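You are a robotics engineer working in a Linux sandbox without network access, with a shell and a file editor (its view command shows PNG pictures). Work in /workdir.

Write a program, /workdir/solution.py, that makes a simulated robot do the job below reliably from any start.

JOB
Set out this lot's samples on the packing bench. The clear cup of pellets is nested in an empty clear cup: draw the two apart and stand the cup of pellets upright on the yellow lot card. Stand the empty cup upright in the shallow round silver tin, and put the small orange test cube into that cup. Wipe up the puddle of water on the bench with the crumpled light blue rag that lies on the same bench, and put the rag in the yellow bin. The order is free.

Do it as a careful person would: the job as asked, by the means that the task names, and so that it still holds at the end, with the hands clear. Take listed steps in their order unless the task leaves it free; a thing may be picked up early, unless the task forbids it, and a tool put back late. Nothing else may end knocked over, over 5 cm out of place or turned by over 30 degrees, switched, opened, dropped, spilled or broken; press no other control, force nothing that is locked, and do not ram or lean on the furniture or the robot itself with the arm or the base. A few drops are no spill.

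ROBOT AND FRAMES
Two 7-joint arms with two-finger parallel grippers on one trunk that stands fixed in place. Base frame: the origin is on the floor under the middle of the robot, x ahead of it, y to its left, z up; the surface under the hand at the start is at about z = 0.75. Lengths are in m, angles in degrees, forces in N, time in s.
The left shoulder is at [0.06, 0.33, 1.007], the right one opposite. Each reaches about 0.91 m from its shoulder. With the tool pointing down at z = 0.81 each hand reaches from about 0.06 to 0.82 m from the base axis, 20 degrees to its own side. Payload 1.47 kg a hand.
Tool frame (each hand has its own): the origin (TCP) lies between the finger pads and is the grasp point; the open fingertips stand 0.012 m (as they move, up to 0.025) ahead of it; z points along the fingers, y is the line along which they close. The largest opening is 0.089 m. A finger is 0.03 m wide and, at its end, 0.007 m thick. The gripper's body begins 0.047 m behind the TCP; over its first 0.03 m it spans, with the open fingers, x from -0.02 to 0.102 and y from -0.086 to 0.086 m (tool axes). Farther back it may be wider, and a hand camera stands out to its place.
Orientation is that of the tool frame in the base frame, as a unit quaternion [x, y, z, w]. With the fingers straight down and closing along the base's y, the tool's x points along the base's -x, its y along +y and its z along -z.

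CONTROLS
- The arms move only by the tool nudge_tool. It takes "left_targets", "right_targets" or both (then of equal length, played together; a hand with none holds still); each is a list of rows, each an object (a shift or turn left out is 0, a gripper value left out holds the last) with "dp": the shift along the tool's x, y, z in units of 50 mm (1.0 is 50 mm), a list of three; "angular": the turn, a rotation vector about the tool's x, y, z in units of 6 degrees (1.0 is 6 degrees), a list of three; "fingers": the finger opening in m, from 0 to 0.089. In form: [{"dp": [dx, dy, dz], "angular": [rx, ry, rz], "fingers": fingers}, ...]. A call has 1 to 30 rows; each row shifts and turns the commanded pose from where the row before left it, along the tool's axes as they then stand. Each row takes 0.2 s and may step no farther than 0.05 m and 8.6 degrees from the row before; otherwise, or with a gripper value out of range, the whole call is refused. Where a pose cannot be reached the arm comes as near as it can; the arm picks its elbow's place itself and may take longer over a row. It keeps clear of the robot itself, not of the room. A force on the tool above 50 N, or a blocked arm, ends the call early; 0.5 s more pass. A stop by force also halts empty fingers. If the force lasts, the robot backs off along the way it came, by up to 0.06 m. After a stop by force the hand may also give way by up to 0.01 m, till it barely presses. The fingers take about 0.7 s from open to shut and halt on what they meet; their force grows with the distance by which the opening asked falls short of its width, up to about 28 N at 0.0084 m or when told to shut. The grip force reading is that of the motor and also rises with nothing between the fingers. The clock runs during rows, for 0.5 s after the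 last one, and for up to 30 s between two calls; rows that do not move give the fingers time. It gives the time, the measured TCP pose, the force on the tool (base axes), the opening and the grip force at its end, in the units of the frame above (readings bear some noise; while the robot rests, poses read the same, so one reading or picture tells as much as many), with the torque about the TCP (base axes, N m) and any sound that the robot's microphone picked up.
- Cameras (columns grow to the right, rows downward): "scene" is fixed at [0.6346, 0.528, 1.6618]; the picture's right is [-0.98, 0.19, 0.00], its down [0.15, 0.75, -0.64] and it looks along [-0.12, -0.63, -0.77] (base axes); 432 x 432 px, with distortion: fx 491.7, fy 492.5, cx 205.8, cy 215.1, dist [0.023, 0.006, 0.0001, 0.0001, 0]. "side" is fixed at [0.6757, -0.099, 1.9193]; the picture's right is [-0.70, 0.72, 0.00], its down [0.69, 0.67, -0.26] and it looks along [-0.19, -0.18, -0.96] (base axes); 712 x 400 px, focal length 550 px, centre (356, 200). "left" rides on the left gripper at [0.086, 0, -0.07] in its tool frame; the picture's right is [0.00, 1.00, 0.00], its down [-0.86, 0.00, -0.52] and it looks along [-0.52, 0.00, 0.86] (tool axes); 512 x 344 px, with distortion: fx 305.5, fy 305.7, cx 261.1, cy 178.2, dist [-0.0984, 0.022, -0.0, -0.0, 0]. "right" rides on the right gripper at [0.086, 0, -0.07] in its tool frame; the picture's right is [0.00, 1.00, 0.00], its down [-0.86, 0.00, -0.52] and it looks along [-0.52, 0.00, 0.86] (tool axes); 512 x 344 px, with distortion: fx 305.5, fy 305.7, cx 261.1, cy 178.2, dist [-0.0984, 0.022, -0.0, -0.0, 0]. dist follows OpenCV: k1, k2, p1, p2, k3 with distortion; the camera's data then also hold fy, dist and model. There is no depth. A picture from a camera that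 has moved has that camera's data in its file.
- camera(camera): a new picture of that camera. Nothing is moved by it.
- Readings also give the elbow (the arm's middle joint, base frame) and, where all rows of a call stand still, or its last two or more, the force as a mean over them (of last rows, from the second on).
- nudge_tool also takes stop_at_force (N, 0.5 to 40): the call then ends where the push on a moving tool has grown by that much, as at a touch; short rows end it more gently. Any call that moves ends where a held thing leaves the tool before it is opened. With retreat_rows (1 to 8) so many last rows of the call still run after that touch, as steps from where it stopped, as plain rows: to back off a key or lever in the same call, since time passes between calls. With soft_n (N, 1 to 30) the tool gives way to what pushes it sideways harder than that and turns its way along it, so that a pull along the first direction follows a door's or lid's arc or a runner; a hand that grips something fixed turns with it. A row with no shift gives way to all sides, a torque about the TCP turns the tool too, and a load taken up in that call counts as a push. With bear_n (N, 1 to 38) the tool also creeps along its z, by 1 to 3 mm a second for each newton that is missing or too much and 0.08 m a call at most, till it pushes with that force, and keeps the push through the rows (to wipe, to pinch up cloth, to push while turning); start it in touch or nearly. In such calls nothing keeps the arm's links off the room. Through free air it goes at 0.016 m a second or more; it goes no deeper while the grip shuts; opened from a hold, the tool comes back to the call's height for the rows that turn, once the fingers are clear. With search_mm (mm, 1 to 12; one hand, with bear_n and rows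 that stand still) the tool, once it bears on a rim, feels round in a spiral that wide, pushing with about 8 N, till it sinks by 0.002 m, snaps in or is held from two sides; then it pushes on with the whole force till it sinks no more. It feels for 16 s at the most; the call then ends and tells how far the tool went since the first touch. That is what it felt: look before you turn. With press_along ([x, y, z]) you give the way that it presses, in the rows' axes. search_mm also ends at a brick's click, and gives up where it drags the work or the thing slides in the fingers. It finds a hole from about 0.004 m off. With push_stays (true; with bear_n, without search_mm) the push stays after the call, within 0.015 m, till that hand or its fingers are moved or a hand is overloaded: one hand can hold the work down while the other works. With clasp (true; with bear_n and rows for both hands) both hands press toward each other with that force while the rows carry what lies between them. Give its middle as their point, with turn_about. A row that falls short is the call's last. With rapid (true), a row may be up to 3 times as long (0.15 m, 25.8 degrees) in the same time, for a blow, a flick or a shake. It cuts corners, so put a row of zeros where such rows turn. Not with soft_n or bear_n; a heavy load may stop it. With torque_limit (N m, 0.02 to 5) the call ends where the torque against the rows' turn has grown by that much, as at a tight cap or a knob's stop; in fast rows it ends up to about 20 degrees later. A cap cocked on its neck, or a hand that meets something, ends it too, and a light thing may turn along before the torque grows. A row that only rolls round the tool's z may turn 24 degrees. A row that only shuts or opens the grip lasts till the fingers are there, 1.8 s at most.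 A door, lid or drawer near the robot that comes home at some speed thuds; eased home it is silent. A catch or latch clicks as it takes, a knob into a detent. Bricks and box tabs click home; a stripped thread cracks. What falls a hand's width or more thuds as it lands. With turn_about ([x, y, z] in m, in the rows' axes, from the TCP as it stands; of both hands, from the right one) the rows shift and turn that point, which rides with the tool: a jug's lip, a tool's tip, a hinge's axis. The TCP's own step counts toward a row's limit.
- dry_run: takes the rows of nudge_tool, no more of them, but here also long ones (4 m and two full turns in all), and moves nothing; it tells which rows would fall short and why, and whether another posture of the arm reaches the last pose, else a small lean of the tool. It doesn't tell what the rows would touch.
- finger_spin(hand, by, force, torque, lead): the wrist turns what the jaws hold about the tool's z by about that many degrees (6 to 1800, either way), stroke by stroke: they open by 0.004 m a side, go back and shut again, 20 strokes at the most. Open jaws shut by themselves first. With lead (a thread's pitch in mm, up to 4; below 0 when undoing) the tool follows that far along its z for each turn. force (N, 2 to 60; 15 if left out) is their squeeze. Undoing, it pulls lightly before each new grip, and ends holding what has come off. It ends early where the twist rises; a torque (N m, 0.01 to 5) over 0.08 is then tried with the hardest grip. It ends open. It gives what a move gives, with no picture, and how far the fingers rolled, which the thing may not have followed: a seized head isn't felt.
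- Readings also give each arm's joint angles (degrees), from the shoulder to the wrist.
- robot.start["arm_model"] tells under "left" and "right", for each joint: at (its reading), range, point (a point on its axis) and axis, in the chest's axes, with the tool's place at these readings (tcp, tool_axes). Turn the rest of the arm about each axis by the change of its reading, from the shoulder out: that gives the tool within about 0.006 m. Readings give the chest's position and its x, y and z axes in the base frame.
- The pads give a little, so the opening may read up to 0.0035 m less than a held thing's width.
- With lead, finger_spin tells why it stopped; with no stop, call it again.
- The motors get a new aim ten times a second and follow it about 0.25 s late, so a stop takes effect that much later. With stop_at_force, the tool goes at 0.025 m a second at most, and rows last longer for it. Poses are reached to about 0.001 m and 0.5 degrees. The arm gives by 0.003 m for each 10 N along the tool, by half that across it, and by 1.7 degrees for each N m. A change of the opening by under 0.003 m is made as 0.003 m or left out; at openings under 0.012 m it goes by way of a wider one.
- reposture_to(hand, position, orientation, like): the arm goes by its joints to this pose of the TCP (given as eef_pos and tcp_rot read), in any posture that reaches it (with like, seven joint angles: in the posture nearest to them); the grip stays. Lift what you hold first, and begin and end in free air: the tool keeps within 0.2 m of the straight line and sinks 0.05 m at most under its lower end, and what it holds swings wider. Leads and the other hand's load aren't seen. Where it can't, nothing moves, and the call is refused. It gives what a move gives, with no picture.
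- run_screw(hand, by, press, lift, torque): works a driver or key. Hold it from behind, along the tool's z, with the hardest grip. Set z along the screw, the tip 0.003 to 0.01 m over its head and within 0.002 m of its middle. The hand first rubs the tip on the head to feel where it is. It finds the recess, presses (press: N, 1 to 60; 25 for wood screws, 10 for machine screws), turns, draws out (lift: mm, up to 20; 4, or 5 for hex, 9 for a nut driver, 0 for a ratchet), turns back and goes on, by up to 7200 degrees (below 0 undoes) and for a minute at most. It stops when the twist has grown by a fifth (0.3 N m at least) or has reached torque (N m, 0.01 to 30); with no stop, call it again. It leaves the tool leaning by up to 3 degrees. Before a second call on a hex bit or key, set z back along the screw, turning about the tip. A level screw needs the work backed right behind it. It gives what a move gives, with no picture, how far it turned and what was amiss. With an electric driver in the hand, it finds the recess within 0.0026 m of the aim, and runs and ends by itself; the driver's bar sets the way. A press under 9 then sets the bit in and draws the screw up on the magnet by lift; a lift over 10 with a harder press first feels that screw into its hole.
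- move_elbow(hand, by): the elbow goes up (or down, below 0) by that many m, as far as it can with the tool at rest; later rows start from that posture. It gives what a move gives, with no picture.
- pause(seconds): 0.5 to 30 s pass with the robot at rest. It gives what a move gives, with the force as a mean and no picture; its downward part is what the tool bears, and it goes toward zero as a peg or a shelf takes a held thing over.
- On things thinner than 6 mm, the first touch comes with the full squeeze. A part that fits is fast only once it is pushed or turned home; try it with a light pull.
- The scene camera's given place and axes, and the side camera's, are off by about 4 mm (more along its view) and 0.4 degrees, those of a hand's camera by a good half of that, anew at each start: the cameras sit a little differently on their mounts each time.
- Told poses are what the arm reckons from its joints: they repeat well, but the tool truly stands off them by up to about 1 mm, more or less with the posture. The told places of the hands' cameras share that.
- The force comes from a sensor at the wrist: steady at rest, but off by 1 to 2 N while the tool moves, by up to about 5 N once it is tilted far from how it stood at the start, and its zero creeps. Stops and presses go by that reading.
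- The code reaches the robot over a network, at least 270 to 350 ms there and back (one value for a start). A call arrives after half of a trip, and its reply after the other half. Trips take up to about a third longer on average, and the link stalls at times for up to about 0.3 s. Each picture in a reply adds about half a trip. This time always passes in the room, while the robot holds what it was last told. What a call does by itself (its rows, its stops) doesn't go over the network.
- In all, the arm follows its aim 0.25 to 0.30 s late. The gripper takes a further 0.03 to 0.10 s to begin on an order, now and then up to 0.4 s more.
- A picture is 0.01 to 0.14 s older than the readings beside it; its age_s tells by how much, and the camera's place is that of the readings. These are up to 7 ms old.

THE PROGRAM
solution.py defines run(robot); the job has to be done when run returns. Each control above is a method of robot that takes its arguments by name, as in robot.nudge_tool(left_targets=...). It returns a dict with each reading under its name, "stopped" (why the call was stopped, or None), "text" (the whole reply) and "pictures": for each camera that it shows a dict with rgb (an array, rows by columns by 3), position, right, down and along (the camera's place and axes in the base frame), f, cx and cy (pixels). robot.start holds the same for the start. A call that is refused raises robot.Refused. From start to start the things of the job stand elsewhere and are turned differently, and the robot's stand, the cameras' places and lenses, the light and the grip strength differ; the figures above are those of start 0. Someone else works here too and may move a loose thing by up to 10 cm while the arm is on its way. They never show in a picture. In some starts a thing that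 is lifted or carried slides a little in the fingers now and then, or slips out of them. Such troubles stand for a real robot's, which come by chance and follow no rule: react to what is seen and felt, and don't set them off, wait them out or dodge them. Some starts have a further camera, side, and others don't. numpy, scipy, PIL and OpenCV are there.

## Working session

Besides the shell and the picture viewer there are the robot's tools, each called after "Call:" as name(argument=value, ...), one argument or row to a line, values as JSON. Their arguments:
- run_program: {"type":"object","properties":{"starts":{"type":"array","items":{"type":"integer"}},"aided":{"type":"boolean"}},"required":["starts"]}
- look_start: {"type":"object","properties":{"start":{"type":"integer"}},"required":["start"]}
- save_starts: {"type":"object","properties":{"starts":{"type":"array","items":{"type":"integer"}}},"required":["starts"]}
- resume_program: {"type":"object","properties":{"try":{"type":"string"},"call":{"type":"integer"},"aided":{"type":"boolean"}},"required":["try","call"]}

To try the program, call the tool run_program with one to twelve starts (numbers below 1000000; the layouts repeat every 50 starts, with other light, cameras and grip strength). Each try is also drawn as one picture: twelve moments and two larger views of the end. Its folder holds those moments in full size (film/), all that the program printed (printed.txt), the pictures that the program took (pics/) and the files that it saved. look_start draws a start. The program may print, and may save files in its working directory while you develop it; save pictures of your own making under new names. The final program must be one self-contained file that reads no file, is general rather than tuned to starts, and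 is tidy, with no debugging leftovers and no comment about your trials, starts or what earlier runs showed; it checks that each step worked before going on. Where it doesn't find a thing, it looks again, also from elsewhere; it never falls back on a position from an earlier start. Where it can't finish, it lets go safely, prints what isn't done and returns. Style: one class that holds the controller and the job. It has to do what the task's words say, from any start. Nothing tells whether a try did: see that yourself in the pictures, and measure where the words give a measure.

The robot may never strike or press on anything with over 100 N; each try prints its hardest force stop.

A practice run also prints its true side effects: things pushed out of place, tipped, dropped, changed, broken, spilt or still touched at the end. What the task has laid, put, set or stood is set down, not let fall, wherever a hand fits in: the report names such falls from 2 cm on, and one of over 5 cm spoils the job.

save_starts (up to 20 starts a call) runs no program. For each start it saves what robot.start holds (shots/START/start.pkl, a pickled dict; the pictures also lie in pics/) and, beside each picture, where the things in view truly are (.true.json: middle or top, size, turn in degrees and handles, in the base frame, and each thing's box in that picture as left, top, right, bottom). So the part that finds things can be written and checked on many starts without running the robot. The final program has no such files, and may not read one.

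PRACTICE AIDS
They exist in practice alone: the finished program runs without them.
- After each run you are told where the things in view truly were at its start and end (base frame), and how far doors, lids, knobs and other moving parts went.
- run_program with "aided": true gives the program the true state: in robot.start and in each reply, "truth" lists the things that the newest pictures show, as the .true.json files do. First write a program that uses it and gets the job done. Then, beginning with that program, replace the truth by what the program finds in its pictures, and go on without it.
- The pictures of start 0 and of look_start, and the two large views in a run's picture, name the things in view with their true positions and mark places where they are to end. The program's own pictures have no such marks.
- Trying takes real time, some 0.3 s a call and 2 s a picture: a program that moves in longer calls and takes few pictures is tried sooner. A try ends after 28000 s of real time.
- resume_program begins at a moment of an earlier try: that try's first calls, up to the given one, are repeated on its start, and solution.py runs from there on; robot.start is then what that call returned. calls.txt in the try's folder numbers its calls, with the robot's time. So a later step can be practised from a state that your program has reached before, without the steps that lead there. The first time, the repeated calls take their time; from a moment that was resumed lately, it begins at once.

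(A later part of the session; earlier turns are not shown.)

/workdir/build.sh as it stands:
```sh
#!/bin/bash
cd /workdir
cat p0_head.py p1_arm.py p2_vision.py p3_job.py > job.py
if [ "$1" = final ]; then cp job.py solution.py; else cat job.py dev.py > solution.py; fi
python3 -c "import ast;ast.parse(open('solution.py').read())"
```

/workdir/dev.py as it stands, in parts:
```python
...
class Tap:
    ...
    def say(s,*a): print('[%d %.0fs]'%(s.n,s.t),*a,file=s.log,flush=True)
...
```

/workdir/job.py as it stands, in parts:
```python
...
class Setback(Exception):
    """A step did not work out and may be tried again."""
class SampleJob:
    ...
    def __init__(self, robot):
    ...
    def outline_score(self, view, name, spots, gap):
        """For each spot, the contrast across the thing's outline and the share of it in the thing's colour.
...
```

```bash
cd /workdir && cat p2_vision.py
```

```text
    # ------------------------------------------------------------- pictures

    def look(self, hand):
        """A new view from the hand's camera."""
        view = self.develop(hand, self.robot.camera(camera=hand)["pictures"][hand], self.reading)
        name = self.held[hand]
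        if name in SHAPES:
            self.hide_thing(view, name, (*view.tcp[:2], self.pose(hand)[3]), view.tcp[2] - self.hang[name])
        return view

    def develop(self, hand, picture, reading):
        """Turn a hand camera's picture into a view.

        A view has the camera's geometry and maps of logarithms, relative to the
        bare bench: light, red over green, blue over green, and the red that
        bare bench would have lost to overexposure (burnt).
        """
        rgb = cv2.GaussianBlur(picture["rgb"].astype(np.float32), (0, 0), 0.8)
        red, light, blue = np.log(rgb + 4).transpose(2, 0, 1)
        red, blue = red - light, blue - light
        sound = (rgb[..., 0] < 246) & (rgb[..., 1] > 0.6 * np.percentile(rgb[..., 1], 75))
        if hand not in self.wood:
            count, reds, blues = np.histogram2d(red[sound], blue[sound], 20, [(-0.01, 0.2), (-0.55, -0.18)])
            i, j = np.unravel_index(ndimage.gaussian_filter(count, 1.5).argmax(), count.shape)
            self.wood[hand] = reds[i:i + 2].mean(), blues[j:j + 2].mean()
        wood_red, wood_blue = self.wood[hand]
        bare = sound & (np.abs(red - wood_red) < 0.04) & (np.abs(blue - wood_blue) < 0.07)
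        if bare.sum() > 2000:
            wood_red, wood_blue = np.median(red[bare]), np.median(blue[bare])
        red, blue = red - wood_red, blue - wood_blue
        lost_green = np.maximum(blue, 0) * (rgb[..., 1] > 246)
        burnt = np.maximum(lost_green - red, 0) * (rgb[..., 0] > 246)
        light = light + lost_green
        red = red + 0.25 * (rgb[..., 0] > 246) * (red > 0.08)  # reddish things lose their red first
        bare |= burnt > 0
        tcp = np.array(reading[hand + "_eef_pos"])
        tool = Rotation.from_quat(reading[hand + "_tcp_rot"]).as_matrix()
        view = SimpleNamespace(
            light=light - np.median(light[bare] if bare.any() else light), red=red, blue=blue, burnt=burnt,
            tcp=tcp, tool=tool, opening=reading[hand + "_gripper_width"],
            place=picture["position"] + tool @ self.mount[hand],
            axes=np.array([picture["right"], picture["down"], picture["along"]]),
            focal=np.array([picture["f"], picture.get("fy", picture["f"])]),
            centre=np.array([picture["cx"], picture["cy"]]),
            dist=picture.get("dist", np.zeros(5)),
            clear=np.ones(light.shape, np.float32))
        for finger in self.finger_points(view.opening):
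            self.hide(view, tcp + finger @ tool.T)
        return view

    def hide(self, view, points):
        """Mark what lies behind the hull of these points as unseen."""
        hull = cv2.convexHull(np.round(self.project(view, points)).astype(np.int32))
        cv2.fillConvexPoly(view.clear, hull, 0)
        cv2.polylines(view.clear, [hull], True, 0, 14)

    def hide_thing(self, view, name, spot, base):
        foot, top, _ = self.rings(name, spot, base)
        self.hide(view, np.vstack([foot[0], top[0]]))

    @staticmethod
    def project(view, points):
        """The pixel places of points in the base frame."""
        local = (points - view.place) @ view.axes.T
        depth = np.maximum(local[..., 2:], 1e-3 + np.abs(local[..., :2]).max(-1, keepdims=True) / 3)
        flat = np.where(local[..., 2:] > 0, local[..., :2] / depth, 3.0)
        square = np.minimum((flat ** 2).sum(-1, keepdims=True), 1.5)
        return flat * (1 + view.dist[0] * square + view.dist[1] * square ** 2) * view.focal + view.centre

    @staticmethod
    def sample(image, pixels):
        """The image's values at these pixel places; zero outside of it."""
        image = image.astype(np.float32, copy=False)
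        return ndimage.map_coordinates(image, [pixels[..., 1], pixels[..., 0]], order=1)

    @staticmethod
    def grid(centre, spans, steps):
        """The points of a regular grid round a centre, their coordinates along the last axis."""
        axes = [c + np.arange(-round(span / step), round(span / step) + 1) * step
                for c, span, step in zip(centre, spans, steps)]
        return np.stack(np.meshgrid(*axes, indexing="ij"), -1)

    @staticmethod
    def spread(points, places):
        """The points, shifted to each of these (x, y)."""
        return np.c_[places, np.zeros(len(places))][:, None] + points

    def plan_view(self, view, images, centre, span, z=BENCH):
        """The (x, y) of square cells round a centre, and the images as they lie on them at height z."""
        cells = self.grid((*centre[:2], z), (span, span, 0), (CELL, CELL, 1))[:, :, 0]
        pixels = self.project(view, cells)
        return cells[..., :2], [self.sample(image, pixels) for image in images]

    def calibrate(self, hand, views):
        """Find the camera's shift on its mount from the outline of the open fingers."""
        view = views[-1]
        bright = np.clip(np.exp(np.max([each.light for each in views], 0)), 0.2, 0.6)
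        pad = view.opening / 2 + 0.0002
        corners = np.array([[0.0147, pad + 0.0073, -0.002], [0.0147, pad + 0.0073, 0.0114],
                            [0.0147, pad, 0.0114], [-0.0147, pad, 0.0114], [-0.0147, pad, -0.009]])
        normals = np.repeat([[0, 1, 0], [0.5, 0, 0.85], [0, -1, 0], [0, -1, 0]], 6, 0)
        edge = np.linspace(corners[:-1], corners[1:], 10, axis=1)[:, 2:-2].reshape(-1, 3)
        edge, normals = (np.vstack([part, part * (1, -1, 1)]) for part in (edge, normals))
        shift = np.zeros(3)
        for span, step, gap in ((0.009, 0.0015, 0.0015), (0.0015, 0.0005, 0.0007), (0.0006, 0.0002, 0.0005)):
            shifts = self.grid(shift, [span] * 3, [step] * 3).reshape(-1, 3)
            outside, inside = (
                self.sample(bright, self.project(view, view.tcp + (points - shifts[:, None]) @ view.tool.T))
                for points in (edge + gap * normals, edge - gap * normals))
            shift = shifts[(outside - inside).mean(1).argmax()]
        self.mount[hand] = self.mount[hand] + shift
        for view in views:
            view.place = view.place + view.tool @ shift

    # ------------------------------------------------------- finding things

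    @staticmethod
    def colouring(view, name):
        """A map that rises by about 1 across the thing's outline, and where its colour may be showing."""
        light, red, blue, burnt = view.light, view.red, view.blue, view.burnt > 0.01
        grey = blue - red
        if name == "cube":
            reddish = (red > 0.18) & (blue > -0.3 - 1.3 * red) & (light > -1.5)
            vivid, washed_out = (red > 0.33) & (blue < -0.15), blue < 0.8 - 1.6 * red  # by glare or a cup's wall
            return np.clip(red, 0, 0.45) / 0.33, reddish * np.maximum(vivid, 0.5 * washed_out)
        if name == "bin":
            return np.clip(-blue, 0, 0.6) / 0.45, (blue < -0.35) & ((red > 0.06) | burnt) & (red < 0.5)
        if name == "card":
            return np.clip(-blue, -0.2, 0.5) / 0.4, (blue < -0.25) & (np.abs(red) < 0.09) & (light > -0.5) | burnt
        if name == "tin":
            silver = (grey > 0.28) & (grey < 0.65) & (light > -1.0) & (red > -0.2)
            return np.clip(grey, 0, 0.5) / 0.4 * (red > -0.3), silver
        clear = (grey < 0.45) & (light > -1.0)
        if name == "empty cup":  # the other cup is known by its pellets, and the card may show through it
            clear &= (grey > 0.06) & (light < 0.22)
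        return np.clip(grey, -1, 0.45) / 0.13, clear

    @staticmethod
    def rings(name, spots, base):
        """Foot points, top points and outward normals round a thing at each (x, y, yaw)."""
        shape = SHAPES[name]
        if shape.round:
            angle = np.radians(np.arange(0, 360, 5))
            normal = np.c_[np.cos(angle), np.sin(angle)]
            foot, top = shape.a * normal, shape.b * normal
        else:
            normal = np.repeat([[1, 0], [0, 1], [-1, 0], [0, -1]], 12, 0)
            along = np.tile(np.linspace(-0.9, 0.9, 12), 4)[:, None] * normal[:, ::-1]
            foot = top = (normal + along) * (shape.a, shape.b)
        spots = np.atleast_2d(spots)
        turns = Rotation.from_euler("z", -spots[:, 2], degrees=True).as_matrix()[:, :2]
        origin = np.c_[spots[:, :2], np.full(len(spots), base)][:, None]
        return origin + foot @ turns, origin + top @ turns + (0, 0, shape.height), normal @ turns

    def outline_score(self, view, name, spots, gap):
        """For each spot, the contrast across the thing's outline and the share of it in the thing's colour.

        Both are sampled a gap of pixels from the outline, and fall off where under half of it is seen.
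        """
        shape = SHAPES[name]
        foot, top, normal = self.rings(name, spots, self.base[name])
        flare = (shape.b - shape.a) / shape.height if shape.round else 0
        sight = view.place - foot
        facing = ((normal * sight).sum(2) - flare * sight[..., 2]) / np.linalg.norm(sight[..., :2], axis=2)
        # The outline runs along the foot of walls that face the camera and the top of the others.
        edge = foot + np.clip(0.5 - facing / 0.35, 0, 1)[..., None] * (top - foot)
        normal = normal * gap * np.linalg.norm(view.place - edge, axis=2, keepdims=True) / view.focal[0]
        inside, outside = self.project(view, edge - normal), self.project(view, edge + normal)
        rise, colour = self.colouring(view, name)
        gain = 1.5 + 1.5 * (self.sample(view.burnt, outside) > 0.05)
        contrast = np.tanh(gain * (self.sample(rise, inside) - self.sample(rise, outside)))
        seen = self.sample(view.clear, inside) * self.sample(view.clear, outside) > 0.99
        count = np.maximum(seen.sum(1), 0.5 * seen.shape[1])
        return (contrast * seen).sum(1) / count, (self.sample(colour, inside) * seen).sum(1) / count

    def pellets_at(self, view, places):
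        """Whether the dark, grainy look of pellets shows in a cup that stood at each of these places."""
        grain = np.abs(view.light - cv2.GaussianBlur(view.light, (0, 0), 2.5))
        patch = self.grid((0, 0, BENCH + 0.032), (0.012, 0.012, 0), (0.004, 0.004, 1)).reshape(-1, 3)
        pixels = self.project(view, self.spread(patch, places))
        light, grey = self.sample(view.light, pixels), self.sample(view.blue - view.red, pixels)
        grainy = np.median(self.sample(grain, pixels), 1) > 0.02
        return grainy & (light.mean(1) < -0.15) & (light.mean(1) > -0.9) & (grey.mean(1) < 0.45)

    def fit(self, view, name, near=None, within=0.13):
        """The thing's (x, y, yaw) in this view, or None; anywhere, or within a distance of a place."""
        shape, base = SHAPES[name], self.base[name]
        step = 0.004 if name == "cube" else 0.005
        centre, spans = ((0.42, 0.05), (0.28, 0.65)) if near is None else (near[:2], (within, within))
        places = self.grid(centre, spans, (step, step)).reshape(-1, 2)
        reach = 0.75 * shape.b
        probes = self.grid((0, 0, base + shape.height / 2), (reach, reach, 0), (reach, reach, 1)).reshape(-1, 3)
        possible = np.maximum(self.colouring(view, name)[1], 1 - view.clear)
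        keep = self.sample(possible, self.project(view, self.spread(probes, places))).mean(1) > 0.35
        if name in CUPS:
            keep[keep] = self.pellets_at(view, places[keep]) == (name == "pellet cup" or self.nested)
        places = places[keep]
        if not len(places):
            return None
        yaws = [0] if shape.round else np.arange(0, 90, 15) if name == "cube" else np.arange(0, 180, 10)
        spots = np.array([(x, y, yaw) for x, y in places for yaw in yaws])
        coarse = max(3.0, 0.004 * view.focal[0] / (view.place[2] - base))
        scores = np.concatenate([np.prod(self.outline_score(view, name, part, coarse), 0)
                                 for part in np.array_split(spots, len(spots) // 4000 + 1)])
        spot = spots[scores.argmax()]
        for span, step, twist, gap in ((0.005, 0.001, 2.5, 2.5), (0.001, 0.00025, 0.6, 1.5)):
            spots = self.grid(spot, (span, span, 0 if shape.round else 4 * twist), (step, step, twist)).reshape(-1, 3)
            spot = spots[self.outline_score(view, name, spots, gap)[0].argmax()]
        contrast, colour = self.outline_score(view, name, spot, 3.0)
        self.last_fit = (contrast[0], colour[0])
        return spot if contrast[0] > 0.55 and colour[0] > 0.55 else None

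    @staticmethod
    def rag_colour(view):
        return (view.red < -0.19) & (view.red > -0.55) & (view.blue > 0.18) & (view.blue < 0.65) & (view.light > -1.2)

    def fit_rag(self, view):
        """The (x, y, yaw) of the rag's middle and long axis where it lies on the bench, or None."""
        bare = (np.abs(view.red) < 0.12) & (view.light > -1.0)
        cells, (cloth, bare, clear) = self.plan_view(
            view, [self.rag_colour(view), bare, view.clear], (0.55, -0.3), 0.42, BENCH + 0.012)
        labels, _ = ndimage.label(ndimage.binary_closing(cloth * clear > 0.5, iterations=2))
        areas = np.bincount(labels.ravel())[1:] * CELL ** 2
        for label in np.argsort(-areas)[:np.count_nonzero(areas > 0.0012)] + 1:
            blob = labels == label
            ring = ndimage.binary_dilation(blob, iterations=8) & ~ndimage.binary_dilation(blob, iterations=4)
            if areas[label - 1] < 0.03 and bare[ring & (clear > 0.5)].sum() > 0.5 * ring.sum():
                points = cells[blob]
                axis = np.linalg.eigh(np.cov(points.T))[1][:, 1]
                return np.array([*points.mean(0), np.degrees(np.arctan2(axis[1], axis[0]))])
        return None

    def wet_patches(self, view, centre, span):
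        """The (x, y) of the wet cells of each patch round a centre, largest first.

        Water is a little greyer than the bench about it and, unlike a sheen, has a sharp edge.
        """
        grey = view.blue - view.red - view.burnt
        flat = (np.abs(view.red + view.burnt) < 0.12) | (view.burnt > 0)
        flat &= (grey > -0.18) & (grey < 0.27) & (view.light > -0.9) & (view.clear > 0)
        # Glints are small; the rims of other things blend into the bench and would pass for water.
        other = ndimage.binary_propagation(ndimage.binary_opening(~flat, np.ones((5, 5))), np.ones((3, 3)), ~flat)
        flat &= ~ndimage.binary_dilation(other, np.ones((11, 11)))
        cells, (grey, seen) = self.plan_view(view, [cv2.GaussianBlur(grey, (0, 0), 1), flat], centre, span)
        seen = seen > 0.5
        dry = seen & (grey < 0.07)
        for _ in range(2):
            weight = ndimage.gaussian_filter(dry.astype(float), 0.025 / CELL) + 1e-4
            excess = grey - ndimage.gaussian_filter(grey * dry, 0.025 / CELL) / weight
            dry = seen & ~ndimage.binary_dilation(seen & (excess > 0.035), iterations=2)
        labels, count = ndimage.label(ndimage.binary_opening(seen & (excess > 0.05), np.ones((2, 2))))
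        patches = []
        for label in range(1, count + 1):
            patch = labels == label
            inner = patch & ~ndimage.binary_erosion(patch, iterations=3)
            outer = seen & ndimage.binary_dilation(patch, iterations=3) & ~ndimage.binary_dilation(patch)
            if outer.any() and np.median(grey[inner]) - np.median(grey[outer]) > 0.04:
                patches.append(cells[patch])
        return sorted(patches, key=len, reverse=True)
```

```bash
cd /workdir && cat p3_job.py | head -420
```

```text
    # ------------------------------------------------- going to see a thing

    def overview(self, hand, place, height=0.23):
        """A pose from which the camera has this place well in view, past a held rag; a held cup stays upright."""
        yaw = self.easy_yaw(hand, place)
        if self.held[hand] == "rag":
            place = place[:2] + 0.11 * self.heading(yaw + 90)
        back = max(0.0, self.bearing(hand, place)[1] - 0.5)
        pitch = np.degrees(np.arctan2(back + 0.07, height + 0.08)) - 31
        if self.held[hand] in CUPS:
            pitch = 0
        return np.array([*(np.array(place[:2]) - back * self.heading(yaw)), BENCH + height, yaw, pitch])

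    @staticmethod
    def heading(yaw):
        return np.array([np.cos(np.radians(yaw)), np.sin(np.radians(yaw))])

    @staticmethod
    def apart(one, other):
        return np.hypot(one[0] - other[0], one[1] - other[1])

    def without(self, view, name):
        """A copy of the view in which this thing, if it stands at a noted place, is marked as unseen."""
        view = SimpleNamespace(**{**vars(view), "clear": view.clear.copy()})
        if name in self.spot and name != self.held["left"]:
            self.hide_thing(view, name, self.spot[name], self.base[name])
        return view

    def uncovered(self, view, name):
        """The view less what may cover this thing or pass for it."""
        view = self.without(view, {"card": "pellet cup", "empty cup": "tin"}.get(name))
        if name == "bin":
            view.clear *= 1 - cv2.dilate(self.rag_colour(view).astype(np.uint8), np.ones((9, 9)))
        return view

    def see(self, view, name, near=None, within=0.13):
        """Note the thing's place if this view shows it. Returns whether it does."""
        names = CUPS if self.nested and name in CUPS else [name]
        outer = names[-1]  # while the cups are nested, the outer one gives the outline of both
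        spot = self.fit_rag(view) if name == "rag" else self.fit(self.uncovered(view, outer), outer, near, within)
        if spot is not None:
            self.spot.update(dict.fromkeys(names, spot))
        return spot is not None

    def glimpse(self, view, name):
        """Whether enough of the thing shows right at its noted place, though it may be partly hidden."""
        outer = "empty cup" if self.nested and name in CUPS else name
        return (name in SHAPES and name in self.spot
                and min(self.outline_score(self.uncovered(view, outer), outer, self.spot[name], 3.0)) > 0.3)

    def see_again(self, view, name):
        return self.see(view, name, self.spot[name]) or self.glimpse(view, name)

    def see_together(self, view, name, other):
        """Whether the view shows two things that share a spot."""
        return (self.see_again(view, name)
                and (self.see(view, other, self.spot[name], 0.025) or self.glimpse(view, other))
                and self.apart(self.spot[name], self.spot[other]) < 0.013)

    def find(self, hand, name):
        """A view of the thing from close by; where it is not as last seen, the bench is searched."""
        known = [(self.spot[name], 0.23), (self.spot[name], 0.32)] if name in self.spot else []
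        for place, height in known + [(place, 0.30) for place in LOOKOUTS[hand]]:
            for _ in range(3):
                self.travel(hand, self.overview(hand, place, height))
                view = self.look(hand)
                if not (self.see(view, name, place, 0.04) or self.see(view, name) or self.glimpse(view, name)):
                    break
                if self.apart(self.spot[name], place) < 0.05:
                    return view
                place, height = self.spot[name], 0.23
        raise Setback(f"the {name} is nowhere to be seen")

    def survey(self):
        """Calibrate both cameras and take first note of where things are."""
        self.travel("right", PARKED["right"], fingers=OPEN)
        for hand, names in (("left", ("tin", "card", "cube", "pellet cup")), ("right", ("bin", "rag"))):
            views = []
            for place in LOOKOUTS[hand][:2]:
                self.travel(hand, self.overview(hand, place, 0.32), fingers=OPEN)
                views.append(self.look(hand))
            self.travel(hand, PARKED[hand])
            self.calibrate(hand, views)
            for view in views:
                for name in names:
                    if name not in self.spot:
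                        self.see(view, name)

    def room_round(self, view, place):
        """Plan cells round a place, and each one's distance to the nearest brown, red or dark thing."""
        solid = ((view.red > 0.11) | (view.light < -0.9)) & (self.without(view, "cube").clear > 0)
        bare = (np.abs(view.red) < 0.06) & (np.abs(view.blue) < 0.1) | (view.burnt > 0)
        cells, (solid, bare) = self.plan_view(view, [solid, bare], place, 0.16)
        past_edge = np.maximum.accumulate(bare.sum(1) > 10)[:, None]  # before the bench's edge lies the floor
        solid = ndimage.binary_opening(solid * past_edge > 0.5, iterations=2)
        return cells, ndimage.distance_transform_edt(~solid) * CELL if solid.any() else np.ones(solid.shape)

    def over(self, name, z, yaw, pitch):
        """The pose at a thing; a leaning hand stands back, so that its fingertips do not reach past it."""
        lean = np.sin(np.radians(pitch))
        return np.array([*(self.spot[name][:2] - 0.037 * lean * self.heading(yaw)), z - 0.008 * lean, yaw, pitch])

    def choose_turn(self, hand, view, name, z, opening, turns):
        """Of these (yaw, pitch, cost), the turn within reach that gives most room and a view of the thing."""
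        place = self.spot[name][:2]
        cells, room = self.room_round(view, place)
        posts = [(SHOULDER[hand], 0.08, BENCH + 0.5)] + [
            (self.spot[other][:2], SHAPES[other].b, self.base[other] + SHAPES[other].height)
            for other in (*CUPS, "tin")
            if other in self.spot and other != self.held[hand] and self.apart(self.spot[other], place) > 0.03]
        easy = self.easy_yaw(hand, place)
        sight = np.linspace((0.086, 0, -0.10), (0, 0, 0.03), 8)  # the camera's line of sight on the way down
        outline = np.vstack([self.hand_points(opening), sight])
        ranked = []
        for yaw, pitch, cost in turns:
            swing = (SIDE[hand] * (yaw - easy) + 10) % 360 - 10
            if swing > 300:
                continue
            points = self.over(name, z, yaw, pitch)[:3] + self.attitude(yaw, pitch).apply(outline)
            aside = self.sample(room, ((points[:, :2] - cells[0, 0]) / CELL)[:, ::-1])
            gaps = [np.hypot(aside, np.maximum(points[:, 2] - BENCH - SHAPES["bin"].height, 0))]
            gaps += [np.hypot(np.maximum(np.linalg.norm(points[:, :2] - middle, axis=1) - radius, 0),
                              np.maximum(points[:, 2] - top, 0)) for middle, radius, top in posts]
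            tight, hidden = np.split((np.maximum(0.022 - np.min(gaps, 0), 0) / 0.022) ** 2, [-len(sight)])
            cost += swing / 360 + 6 * tight.max() + tight.sum() + hidden.max()
            cost += sum(0.5 + 2 * (pose[4] == pitch) for pose in self.tried
                        if self.apart(pose, place) < 0.03 and self.heading(pose[3] - yaw)[0] > 0.7)
            ranked.append((cost, easy + SIDE[hand] * swing, pitch))
        for _, yaw, pitch in sorted(ranked)[:12]:
            pose = self.over(name, z, yaw, pitch)
            if self.reachable(hand, pose):
                self.tried.append(pose)
                return yaw, pitch
        raise Setback(f"the {name} is out of reach")

    @staticmethod
    def upright_turns():
        return [(yaw, 0, 0) for yaw in range(0, 360, 15)]

    def close_in(self, hand, name, z, opening, heights, turns):
        """Come down over a thing to these heights above z, finding it afresh at each.

        turns() gives the turns to choose from. Returns the last view.
        """
        for _ in range(4):
            yaw, pitch = self.choose_turn(hand, self.find(hand, name), name, z, opening, turns())
            for height in heights:
                before = self.spot[name]
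                pose = self.over(name, z + height, yaw, pitch)
                if height == heights[0]:
                    self.travel(hand, pose, fingers=None if self.held[hand] else opening)
                else:
                    self.move(hand, pose, 0.1)
                view = self.look(hand)
                if not self.see_again(view, name) or self.apart(self.spot[name], before) > 0.012:
                    break
                self.settle(hand, self.over(name, z, yaw, pitch))
            else:
                return view
        raise Setback(f"the {name} cannot be made out from close by")

    def check_place(self, hand, name, within):
        """Take a last look before gripping or letting go, in case the thing has been moved."""
        before = self.spot[name]
        if self.see(self.look(hand), name, before) and self.apart(self.spot[name], before) > within:
            raise Setback(f"the {name} is no longer under the hand")

    # -------------------------------------------------------- cups and cube

    def take(self, name, heights, turns):
        """Grip a cup or the cube across its top with the left hand."""
        hand, shape = "left", SHAPES[name]
        width, opening = 2 * shape.b, WIDE[name]
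        z = self.base[name] + shape.height - HOLD_DEPTH[name] + self.fingertip(width)
        self.close_in(hand, name, z, opening, heights, turns)
        if self.lower(hand, self.over(name, z, *self.pose(hand)[3:])[2], 2.0):
            raise Setback(f"the fingers met something on the way down to the {name}")
        self.check_place(hand, name, 0.008)
        if not -0.007 < self.grip(hand, width - SQUEEZE) - width < 0.009:
            self.grip(hand, opening)
            raise Setback(f"the fingers did not close on the {name}")
        self.held[hand], self.taken_at[hand] = name, self.pose(hand)
        self.hang[name] = self.measured(hand)[0][2] - self.base[name]
        self.base[name] = BENCH

    def still_holds(self, hand):
        """Whether the fingers stand as far apart as what they took would keep them."""
        name = self.held[hand]
        least = CLOTH if name == "rag" else 2 * SHAPES[name].b - SQUEEZE + 0.0012
        return self.reading[hand + "_gripper_width"] > least

    def check_hold(self, hand):
        if not self.still_holds(hand):
            raise Setback(f"the {self.held[hand]} slipped out of the fingers")

    def let_go(self, hand, opening=None):
        self.grip(hand, opening or WIDE[self.held[hand]])
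        self.held[hand] = None
        self.lift(hand, BENCH + 0.16, 0.12)

    def stand_cup(self, name, target, seat):
        """Take a cup and stand it on the target, whose surface is at this height."""
        hand = "left"
        if self.held[hand] != name:
            if self.nested and name == "empty cup":
                raise Setback("the cup of pellets is still in it")
            self.take(name, (0.08, 0.025), self.upright_turns)
            self.nested = False
            self.lift(hand, BENCH + 0.205, 0.08)
            self.check_hold(hand)
        z = seat + self.hang[name]
        self.close_in(hand, target, z, OPEN, (0.11, 0.045), self.upright_turns)
        self.check_hold(hand)
        if not self.lower(hand, z + 0.012, 1.5):
            self.lower(hand, z - 0.008, 1.2, 0.008)
        if self.measured(hand)[0][2] > z + 0.016:
            raise Setback(f"the {name} met something above the {target}")
        self.check_place(hand, target, 0.02)
        self.let_go(hand)
        self.base[name], self.spot[name] = seat, np.array([*self.pose(hand)[:2], 0])

    def stand_together(self, name, other):
        """Whether a cup is seen upright on the middle of its target, from one of three sides."""
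        hand = "left"
        for swing in (0, 45, 90):
            place = self.spot[name][:2]
            self.travel(hand, [*place, BENCH + 0.16, self.easy_yaw(hand, place) + swing, 0], fingers=OPEN)
            if self.see_together(self.look(hand), name, other):
                return True
        return False

    def cube_turns(self):
        """Turns for gripping the cube; a skew or a lean is worth it only where room is short."""
        return [(self.spot["cube"][2] + face + skew, pitch, abs(skew) / 8 + pitch / 16)
                for face in range(0, 360, 90) for skew in (0, -12, 12, -24, 24) for pitch in (0, 12, 22, 30)]

    def put_cube_in_cup(self):
        hand = "left"
        if self.held[hand] != "cube":
            self.take("cube", (0.09,), self.cube_turns)
            self.lift(hand, BENCH + 0.15, 0.12)
            self.check_hold(hand)
        width = self.reading[hand + "_gripper_width"]
        # The knuckles flare out 0.05 m behind the fingertips, so that is how deep they go.
        z = BENCH + FLOOR + SHAPES["empty cup"].height - 0.05 + self.fingertip(width)
        view = self.close_in(hand, "tin", z, width, (0.11,), self.upright_turns)
        if not self.see_together(view, "tin", "empty cup"):
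            raise Setback("the empty cup is not to be seen in the tin")
        self.settle(hand, self.spot["empty cup"])
        self.check_hold(hand)
        if self.lower(hand, z, 1.5) and self.measured(hand)[0][2] > z + 0.012:
            raise Setback("the cube met the cup's rim")
        self.check_place(hand, "tin", 0.02)
        self.let_go(hand, width + 0.006)

    def cube_is_in_cup(self):
        view = self.find("left", "tin")
        cells, (orange,) = self.plan_view(view, [view.red > 0.2], self.spot["tin"], 0.04, BENCH + 0.02)
        inside = np.linalg.norm(cells - self.spot["tin"][:2], axis=2) < 0.036
        return orange[inside].sum() * CELL ** 2 > 0.0002

    # -------------------------------------------------------- rag and water

    def find_puddle(self):
        """The (x, y) of the puddle's cells."""
        hand = "right"
        for place in LOOKOUTS[hand][1:] + LOOKOUTS[hand][:1]:
            for _ in range(2):
                self.travel(hand, self.overview(hand, place))
                patches = self.wet_patches(self.look(hand), place, 0.24)
                if not patches or len(patches[0]) * CELL ** 2 < 0.0008:
                    break
                middle = patches[0].mean(0)
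                if self.apart(middle, place) < 0.03:
                    return np.vstack([patch for patch in patches if self.apart(patch.mean(0), middle) < 0.07])
                place = middle
        raise Setback("the puddle is nowhere to be seen")

    def take_rag(self):
        """Pinch the rag's folds so that cloth stands out beyond the fingertips."""
        hand = "right"
        for _ in range(3):
            self.find(hand, "rag")
            before = self.spot["rag"]
            easy = self.easy_yaw(hand, before)
            distance = self.bearing(hand, before)[1]
            pitch = np.clip((distance - 0.68) * 230, 0, 35)
            swing = (before[2] - easy + 135) % 180 - 135
            yaw = easy + np.clip(swing, -25 if pitch > 5 else -135, 12)
            ahead = self.fingertip(0) * np.sin(np.radians(pitch)) * self.heading(yaw)
            self.travel(hand, [*(before[:2] - ahead), BENCH + 0.09, yaw, pitch], fingers=WIDE["rag"])
            if self.see(self.look(hand), "rag") and self.apart(self.spot["rag"], before) < 0.025:
                break
        else:
            raise Setback("the rag cannot be made out from close by")
        self.move(hand, [*(self.spot["rag"][:2] - ahead), BENCH + 0.06, yaw, pitch])
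        for gap in (0.010, 0.002):  # under the shut fingertips; a rag that lies flat needs the lower pinch
            self.lower(hand, BENCH + gap + self.fingertip(0), 4.0)
            if self.grip(hand, 0) > CLOTH:
                break
            self.grip(hand, WIDE["rag"])
        else:
            raise Setback("the fingers did not catch the rag")
        self.held[hand], self.taken_at[hand] = "rag", self.pose(hand)
        self.lift(hand, BENCH + 0.14, 0.12)
        self.check_hold(hand)

    def puddle_circle(self):
        middle = self.puddle.mean(0)
        return middle, np.linalg.norm(self.puddle - middle, axis=1).max()

    def strokes(self, yaw):
        """The ends of overlapping strokes, to and fro across this yaw, over the puddle and what was pushed off it."""
        middle, radius = self.puddle_circle()
        axes = np.array([self.heading(yaw), self.heading(yaw + 90)])
        along, across = axes @ (np.vstack([self.puddle, *self.wet]) - middle).T
        strokes = []
        for lane in np.linspace(along.min(), along.max(), int(np.ptp(along) / 0.012) + 2):
            wet = across[np.abs(along - lane) < 0.012]
            if len(wet):
                ends = np.array([(lane, wet.max() + 0.022), (lane, wet.min() - 0.022)])
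                ends /= np.maximum(np.linalg.norm(ends, axis=1, keepdims=True) / (radius + 0.04), 1)
                strokes.append(middle + ends[::(-1) ** len(strokes)] @ axes)
        return strokes

    def wipe(self):
        hand = "right"
        yaw = self.easy_yaw(hand, self.puddle.mean(0))
        strokes = self.strokes(yaw)
        self.travel(hand, [*strokes[0][0], BENCH + 0.06, yaw, 0])
        self.lower(hand, BENCH + 0.02, 3.0)
        for stroke in strokes:
            start = self.pose(hand)
            legs = [np.linspace(first, last, int(self.apart(first, last) / 0.01) + 2)[1:]
                    for first, last in ((start[:2], stroke[0]), stroke)]
            poses = np.array([(*place, *start[2:]) for place in np.vstack(legs)])
            for part in np.array_split(poses, len(poses) // 30 + 1):
                part[:, 2] = self.pose(hand)[2]
                self.play(hand, part, bear_n=5)
            self.check_hold(hand)
        self.lift(hand, BENCH + 0.14, 0.12)

    def water_left(self):
        """The wet patches near the puddle's place, seen past the held rag from both sides."""
        hand = "right"
        middle, radius = self.puddle_circle()
        yaw = self.easy_yaw(hand, middle)
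        wet = []
        for side in (1, -1):
            place = middle + side * 0.08 * self.heading(yaw + 90)
            self.travel(hand, [*place, BENCH + 0.24, yaw, 0])
            wet += [patch for patch in self.wet_patches(self.look(hand), middle, radius + 0.10)
                    if len(patch) >= 6 and self.apart(patch.mean(0), middle) < radius + 0.06]
        return wet

    def wipe_up(self):
        """Wipe twice: the first pass takes up most of the water and leaves streaks."""
        if self.puddle is None:
            self.puddle = self.find_puddle()
        if self.held["right"] != "rag":
            self.take_rag()
        for _ in range(2):
            self.wipe()
            self.wet = self.water_left()

    def bin_rag(self):
        hand = "right"
        if self.held[hand] != "rag":
            self.take_rag()
        z = BENCH + 0.05
        self.close_in(hand, "bin", z, 0.0, (0.16,), lambda: [(self.spot["bin"][2] + half, 0, 0) for half in (0, 180)])
        self.check_hold(hand)
        self.move(hand, [*self.pose(hand)[:2], BENCH + 0.11, *self.pose(hand)[3:]], 0.1)
        self.lower(hand, BENCH + 0.042, 2.0)
        self.check_place(hand, "bin", 0.025)
        # The folds spring back and cling, so the fingers open further as the bin leaves them room.
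        for opening, height in ((0.03, 0.062), (0.054, 0.105)):
            self.grip(hand, opening)
            self.lift(hand, BENCH + height, 0.06)
        self.let_go(hand, OPEN)

    def rag_is_in_bin(self):
        """Whether cloth shows within the bin's rim and next to none of it outside."""
        view, shape = self.find("right", "bin"), SHAPES["bin"]
        *middle, yaw = self.spot["bin"]
        cells, (cloth,) = self.plan_view(view, [self.rag_colour(view)], middle, 0.14, BENCH + shape.height)
        local = np.abs((cells - middle) @ np.array([self.heading(yaw), self.heading(yaw + 90)]).T)
        inside = (local < (shape.a + 0.004, shape.b + 0.004)).all(2)
        labels, _ = ndimage.label(cloth > 0.5)
        rag = np.isin(labels, labels[inside]) & (labels > 0)
        return rag.sum() * CELL ** 2 > 0.001 and rag[~inside].sum() < 0.1 * rag.sum()

    # -------------------------------------------------------------- the job

    def take_stock(self, hand):
        """After a setback, make sure of what the hand holds and get it clear of things."""
        self.reading = self.robot.pause(seconds=1)
        self.aim[hand] = self.measured(hand)
        name = self.held[hand]
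        if name and not self.still_holds(hand):
            self.let_go(hand)
        if name == "pellet cup" and not self.held[hand]:
            self.travel(hand, self.overview(hand, self.spot["empty cup"]))
            self.nested = self.pellets_at(self.look(hand), self.spot["empty cup"][None, :2])[0]
            self.base[name] = BENCH + FLOOR * self.nested

    def withdraw(self, hand):
        """Set down what the hand still holds where it was taken from, and park the hand."""
        for _ in range(2):
            try:
                if self.held[hand]:
                    self.take_stock(hand)
                if self.held[hand]:
                    self.travel(hand, self.taken_at[hand] + (0, 0, 0.09, 0, 0))
                    self.lower(hand, self.taken_at[hand][2] - 0.005, 1.5)
                    self.let_go(hand)
                self.travel(hand, PARKED[hand])
                return
            except (Setback, self.robot.Refused) as setback:
                print(f"The {hand} hand could not withdraw: {setback}")
```

```bash
cd /workdir && cat p3_job.py | tail -n +421; cat dev.py
```

```text
    def attempt(self, step, done):
        """Work at a step until its check passes, a few times at most. Returns what went wrong, if anything."""
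        trouble, self.tried = "", []
        for _ in range(5):
            try:
                if trouble:
                    self.take_stock(step.hand)
                if trouble or not done:
                    step.work()
                if step.check():
                    return ""
                trouble = "it does not look done"
            except (Setback, self.robot.Refused) as setback:
                trouble = str(setback)
            self.note(trouble)
        return trouble

    def note(self, text):
        print("SETBACK", text)

    def run(self):
        steps = [
            Step("stand the cup of pellets on the card", "left",
                 lambda: self.stand_cup("pellet cup", "card", BENCH + SHAPES["card"].height),
                 lambda: self.stand_together("pellet cup", "card")),
            Step("stand the empty cup in the tin", "left",
                 lambda: self.stand_cup("empty cup", "tin", BENCH + FLOOR),
                 lambda: self.stand_together("tin", "empty cup")),
            Step("put the cube into the empty cup", "left", self.put_cube_in_cup, self.cube_is_in_cup),
            Step("wipe up the puddle", "right", self.wipe_up, lambda: not self.wet),
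            Step("put the rag in the bin", "right", self.bin_rag, self.rag_is_in_bin),
        ]
        trouble = self.attempt(Step("look over the bench", "left", self.survey, lambda: True), done=False)
        if trouble:
            print(f"Nothing is done: the bench could not be looked over ({trouble}).")
            return
        busy, troubles = "left", {}
        for step in steps + steps[:3]:  # the samples are looked over once more at the end
            if step.hand != busy or self.held["left"]:
                self.withdraw(busy)
                busy = step.hand
            troubles[step.task] = self.attempt(step, done=troubles.get(step.task) == "")
        self.withdraw(busy)
        for task, trouble in troubles.items():
            print(f"Not done: {task} ({trouble})." if trouble else f"Done: {task}.")


def run(robot):
    SampleJob(robot).run()


# ======================= development wrapper =======================
import pickle, time, traceback
NM={'pellet cup':'sample cup','empty cup':'weighing cup','tin':'empty sample tin','card':'lot card','cube':'orange test cube','bin':'parts bin','rag':'bench rag'}
class Tap:
    def __init__(s,robot): s.r=robot; s.start=robot.start; s.Refused=robot.Refused; s.T={}; s.n=0; s.pics=[]; s.log=open('log.txt','w'); s.t=0; s.track(robot.start); s.short=[]
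    def track(s,r):
        s.t=r.get('time_s',s.t)
        for t in r.get('truth',[]) or []:
            if t['name'] in NM.values(): s.T[t['name']]=t
    def say(s,*a): print('[%d %.0fs]'%(s.n,s.t),*a,file=s.log,flush=True)
    def __getattr__(s,name):
        f=getattr(s.r,name)
        def g(**kw):
            r=f(**kw); s.n+=1; s.track(r)
            if name=='nudge_tool':
                h='left' if 'left_targets' in kw else 'right'
                s.say('  ',h,len(kw[h+'_targets']),{k:v for k,v in kw.items() if 'targets' not in k} or '',r[h+'_eef_pos'],'F',r[h+'_force'],'w',r[h+'_gripper_width'],'g',r[h+'_grasp_force'],'q7',r[h+'_joint angles'][6],'ez %.2f'%r[h+'_elbow'][2],r['stopped'] or '',{k:v for k,v in r.items() if 'sound' in k or 'hear' in k} or '')
            if name=='camera': s.pic=r
            if name=='dry_run' and 'short' in r['text']: s.say('   dry',r['text'][:150])
            return r
        return g
class Dev(SampleJob):
    def __init__(s,robot): s.tap=Tap(robot); s.recs=[]; super().__init__(s.tap)
    def look(s,hand):
        v=super().look(hand); p=dict(s.tap.pic['pictures'][hand]); v.id=s.tap.n
        p['png']=cv2.imencode('.png',p.pop('rgb'))[1]
        s.recs.append(dict(id=v.id,hand=hand,pic=p,reading={k:x for k,x in s.reading.items() if k not in('pictures','truth','text')},truth=dict(s.tap.T),held=s.held[hand],hang=dict(s.hang),base=dict(s.base),nested=s.nested,spot=dict(s.spot),mount=dict(s.mount),wood=dict(s.wood),caller=traceback.extract_stack()[-2].name,fits=[]))
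        s.tap.say('look',hand,s.recs[-1]['caller']); return v
    def see(s,view,name,*a,**k):
        s.last_fit=(0,0); t0=time.process_time(); ok=super().see(view,name,*a,**k); t=s.tap.T.get(NM[name]); e=''
        if ok and t: e='err %s'%np.round((s.spot[name][:2]-t['centre'][:2])*1000,1)+(' yaw %.0f'%((s.spot[name][2]-t['yaw']+45)%90-45) if name in('cube','card','bin') else '')
        s.tap.say('see',name,'in',view.id,np.round(s.spot[name],4) if ok else 'NO',e,np.round(s.last_fit,2),'cpu %.1f'%(time.process_time()-t0))
        for r in s.recs:
            if r['id']==view.id: r['fits'].append((name,a,k,s.spot[name] if ok else None))
        return ok
    def wet_patches(s,view,*a):
        r=super().wet_patches(view,*a); s.tap.say('wet',[(len(p),np.round(p.mean(0),3).tolist()) for p in r[:6]]); return r
    def choose_turn(s,*a):
        r=super().choose_turn(*a); s.tap.say('turn',a[2],np.round(r)); return r
    def cube_is_in_cup(s):
        r=super().cube_is_in_cup(); s.tap.say('cube in cup',r); return r
    def rag_is_in_bin(s):
        r=super().rag_is_in_bin(); s.tap.say('rag in bin',r); return r
    def note(s,text): s.tap.say('SETBACK',text); print('[%d %.0fs] SETBACK'%(s.tap.n,s.tap.t),text[:150])
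def run(robot):
    d=Dev(robot)
    try: d.run()
    finally: pickle.dump(d.recs,open('recs.pkl','wb'))
```

```bash
cd /workdir && python3 - <<'E'
import re
s=open('p2_vision.py').read()
s=s.replace("        self.last_fit = (contrast[0], colour[0])\n","")
open('p2_vision.py','w').write(s)
s=open('p3_job.py').read()
s=s.replace('''                if trouble:
                    self.take_stock(step.hand)
''','''                if trouble:
                    print(f"Trying again to {step.task} ({trouble}).")
                    self.take_stock(step.hand)
''')
s=s.replace('''            self.note(trouble)
        return trouble

    def note(self, text):
        print("SETBACK", text)
''','''        return trouble
''')
open('p3_job.py','w').write(s)
s=open('dev.py').read()
s=s.replace("    def note(s,text): s.tap.say('SETBACK',text); print('[%d %.0fs] SETBACK'%(s.tap.n,s.tap.t),text[:150])\n",
"""    def outline_score(s,view,name,spots,gap):
        r=super().outline_score(view,name,spots,gap)
        if np.ndim(spots)==1: s.last_fit=(r[0][0],r[1][0])
        return r
    def take_stock(s,hand):
        s.tap.say('SETBACK',getattr(Setback,'last','')); Setback.last=''; super().take_stock(hand)
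def _init(self,*a): Exception.__init__(self,*a); Setback.last=str(a)
Setback.__init__=_init
""")
open('dev.py','w').write(s)
E
./build.sh && awk 'length>120{print FILENAME": "FNR": "length}' job.py; python3 -m pyflakes job.py 2>&1 | head; cat sm.py; ls runs | tail -5
```

```text
python3.13: No module named pyflakes
# summary of dev runs: sm.py 015
import sys,glob,re,numpy as np,collections
E=collections.defaultdict(list)
for d in sorted(glob.glob(f'/workdir/runs/{sys.argv[1]}_*')):
    L=open(d+'/log.txt').read().splitlines(); out=[]
    for l in L:
        m=re.match(r'\[(\d+) (\d+)s\] see (.*) in (\d+) (NO|\[.*?\]) (err \[(.*?)\])?.*\[(.*?)\] cpu',l)
        if m:
            sc=[float(x) for x in m[8].split()]
            if m[5]=='NO':
                if int(m[1])>11: out.append(f'NO {m[3]}@{m[4]}{sc}')
            elif m[7]:
                e=np.hypot(*[float(x) for x in m[7].split()]); E[m[3]].append((e,*sc))
                if e>(20 if m[3]=='rag' else 5): out.append(f'ERR {m[3]}@{m[4]} {e:.0f}{sc}')
        if 'SETBACK' in l or '   dry' in l or 'sound' in l or 'hear' in l: out.append(l[:110])
        if 'stopped' in l and 'as much as' not in l and 'changed' not in l: out.append(l[-120:])
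    print(d.split('/')[-1],L[-1].split(']')[0]+']',' | '.join(out)[:900])
for n,e in E.items():
    e=np.array(e); print(n,len(e),'err',np.percentile(e[:,0],[50,95,100]).round(1),'contrast',np.percentile(e[:,1],[0,5,50]),'col',np.percentile(e[:,2],[0,5,50]))
020_start11
020_start28
020_start33
020_start37
020_start38
```

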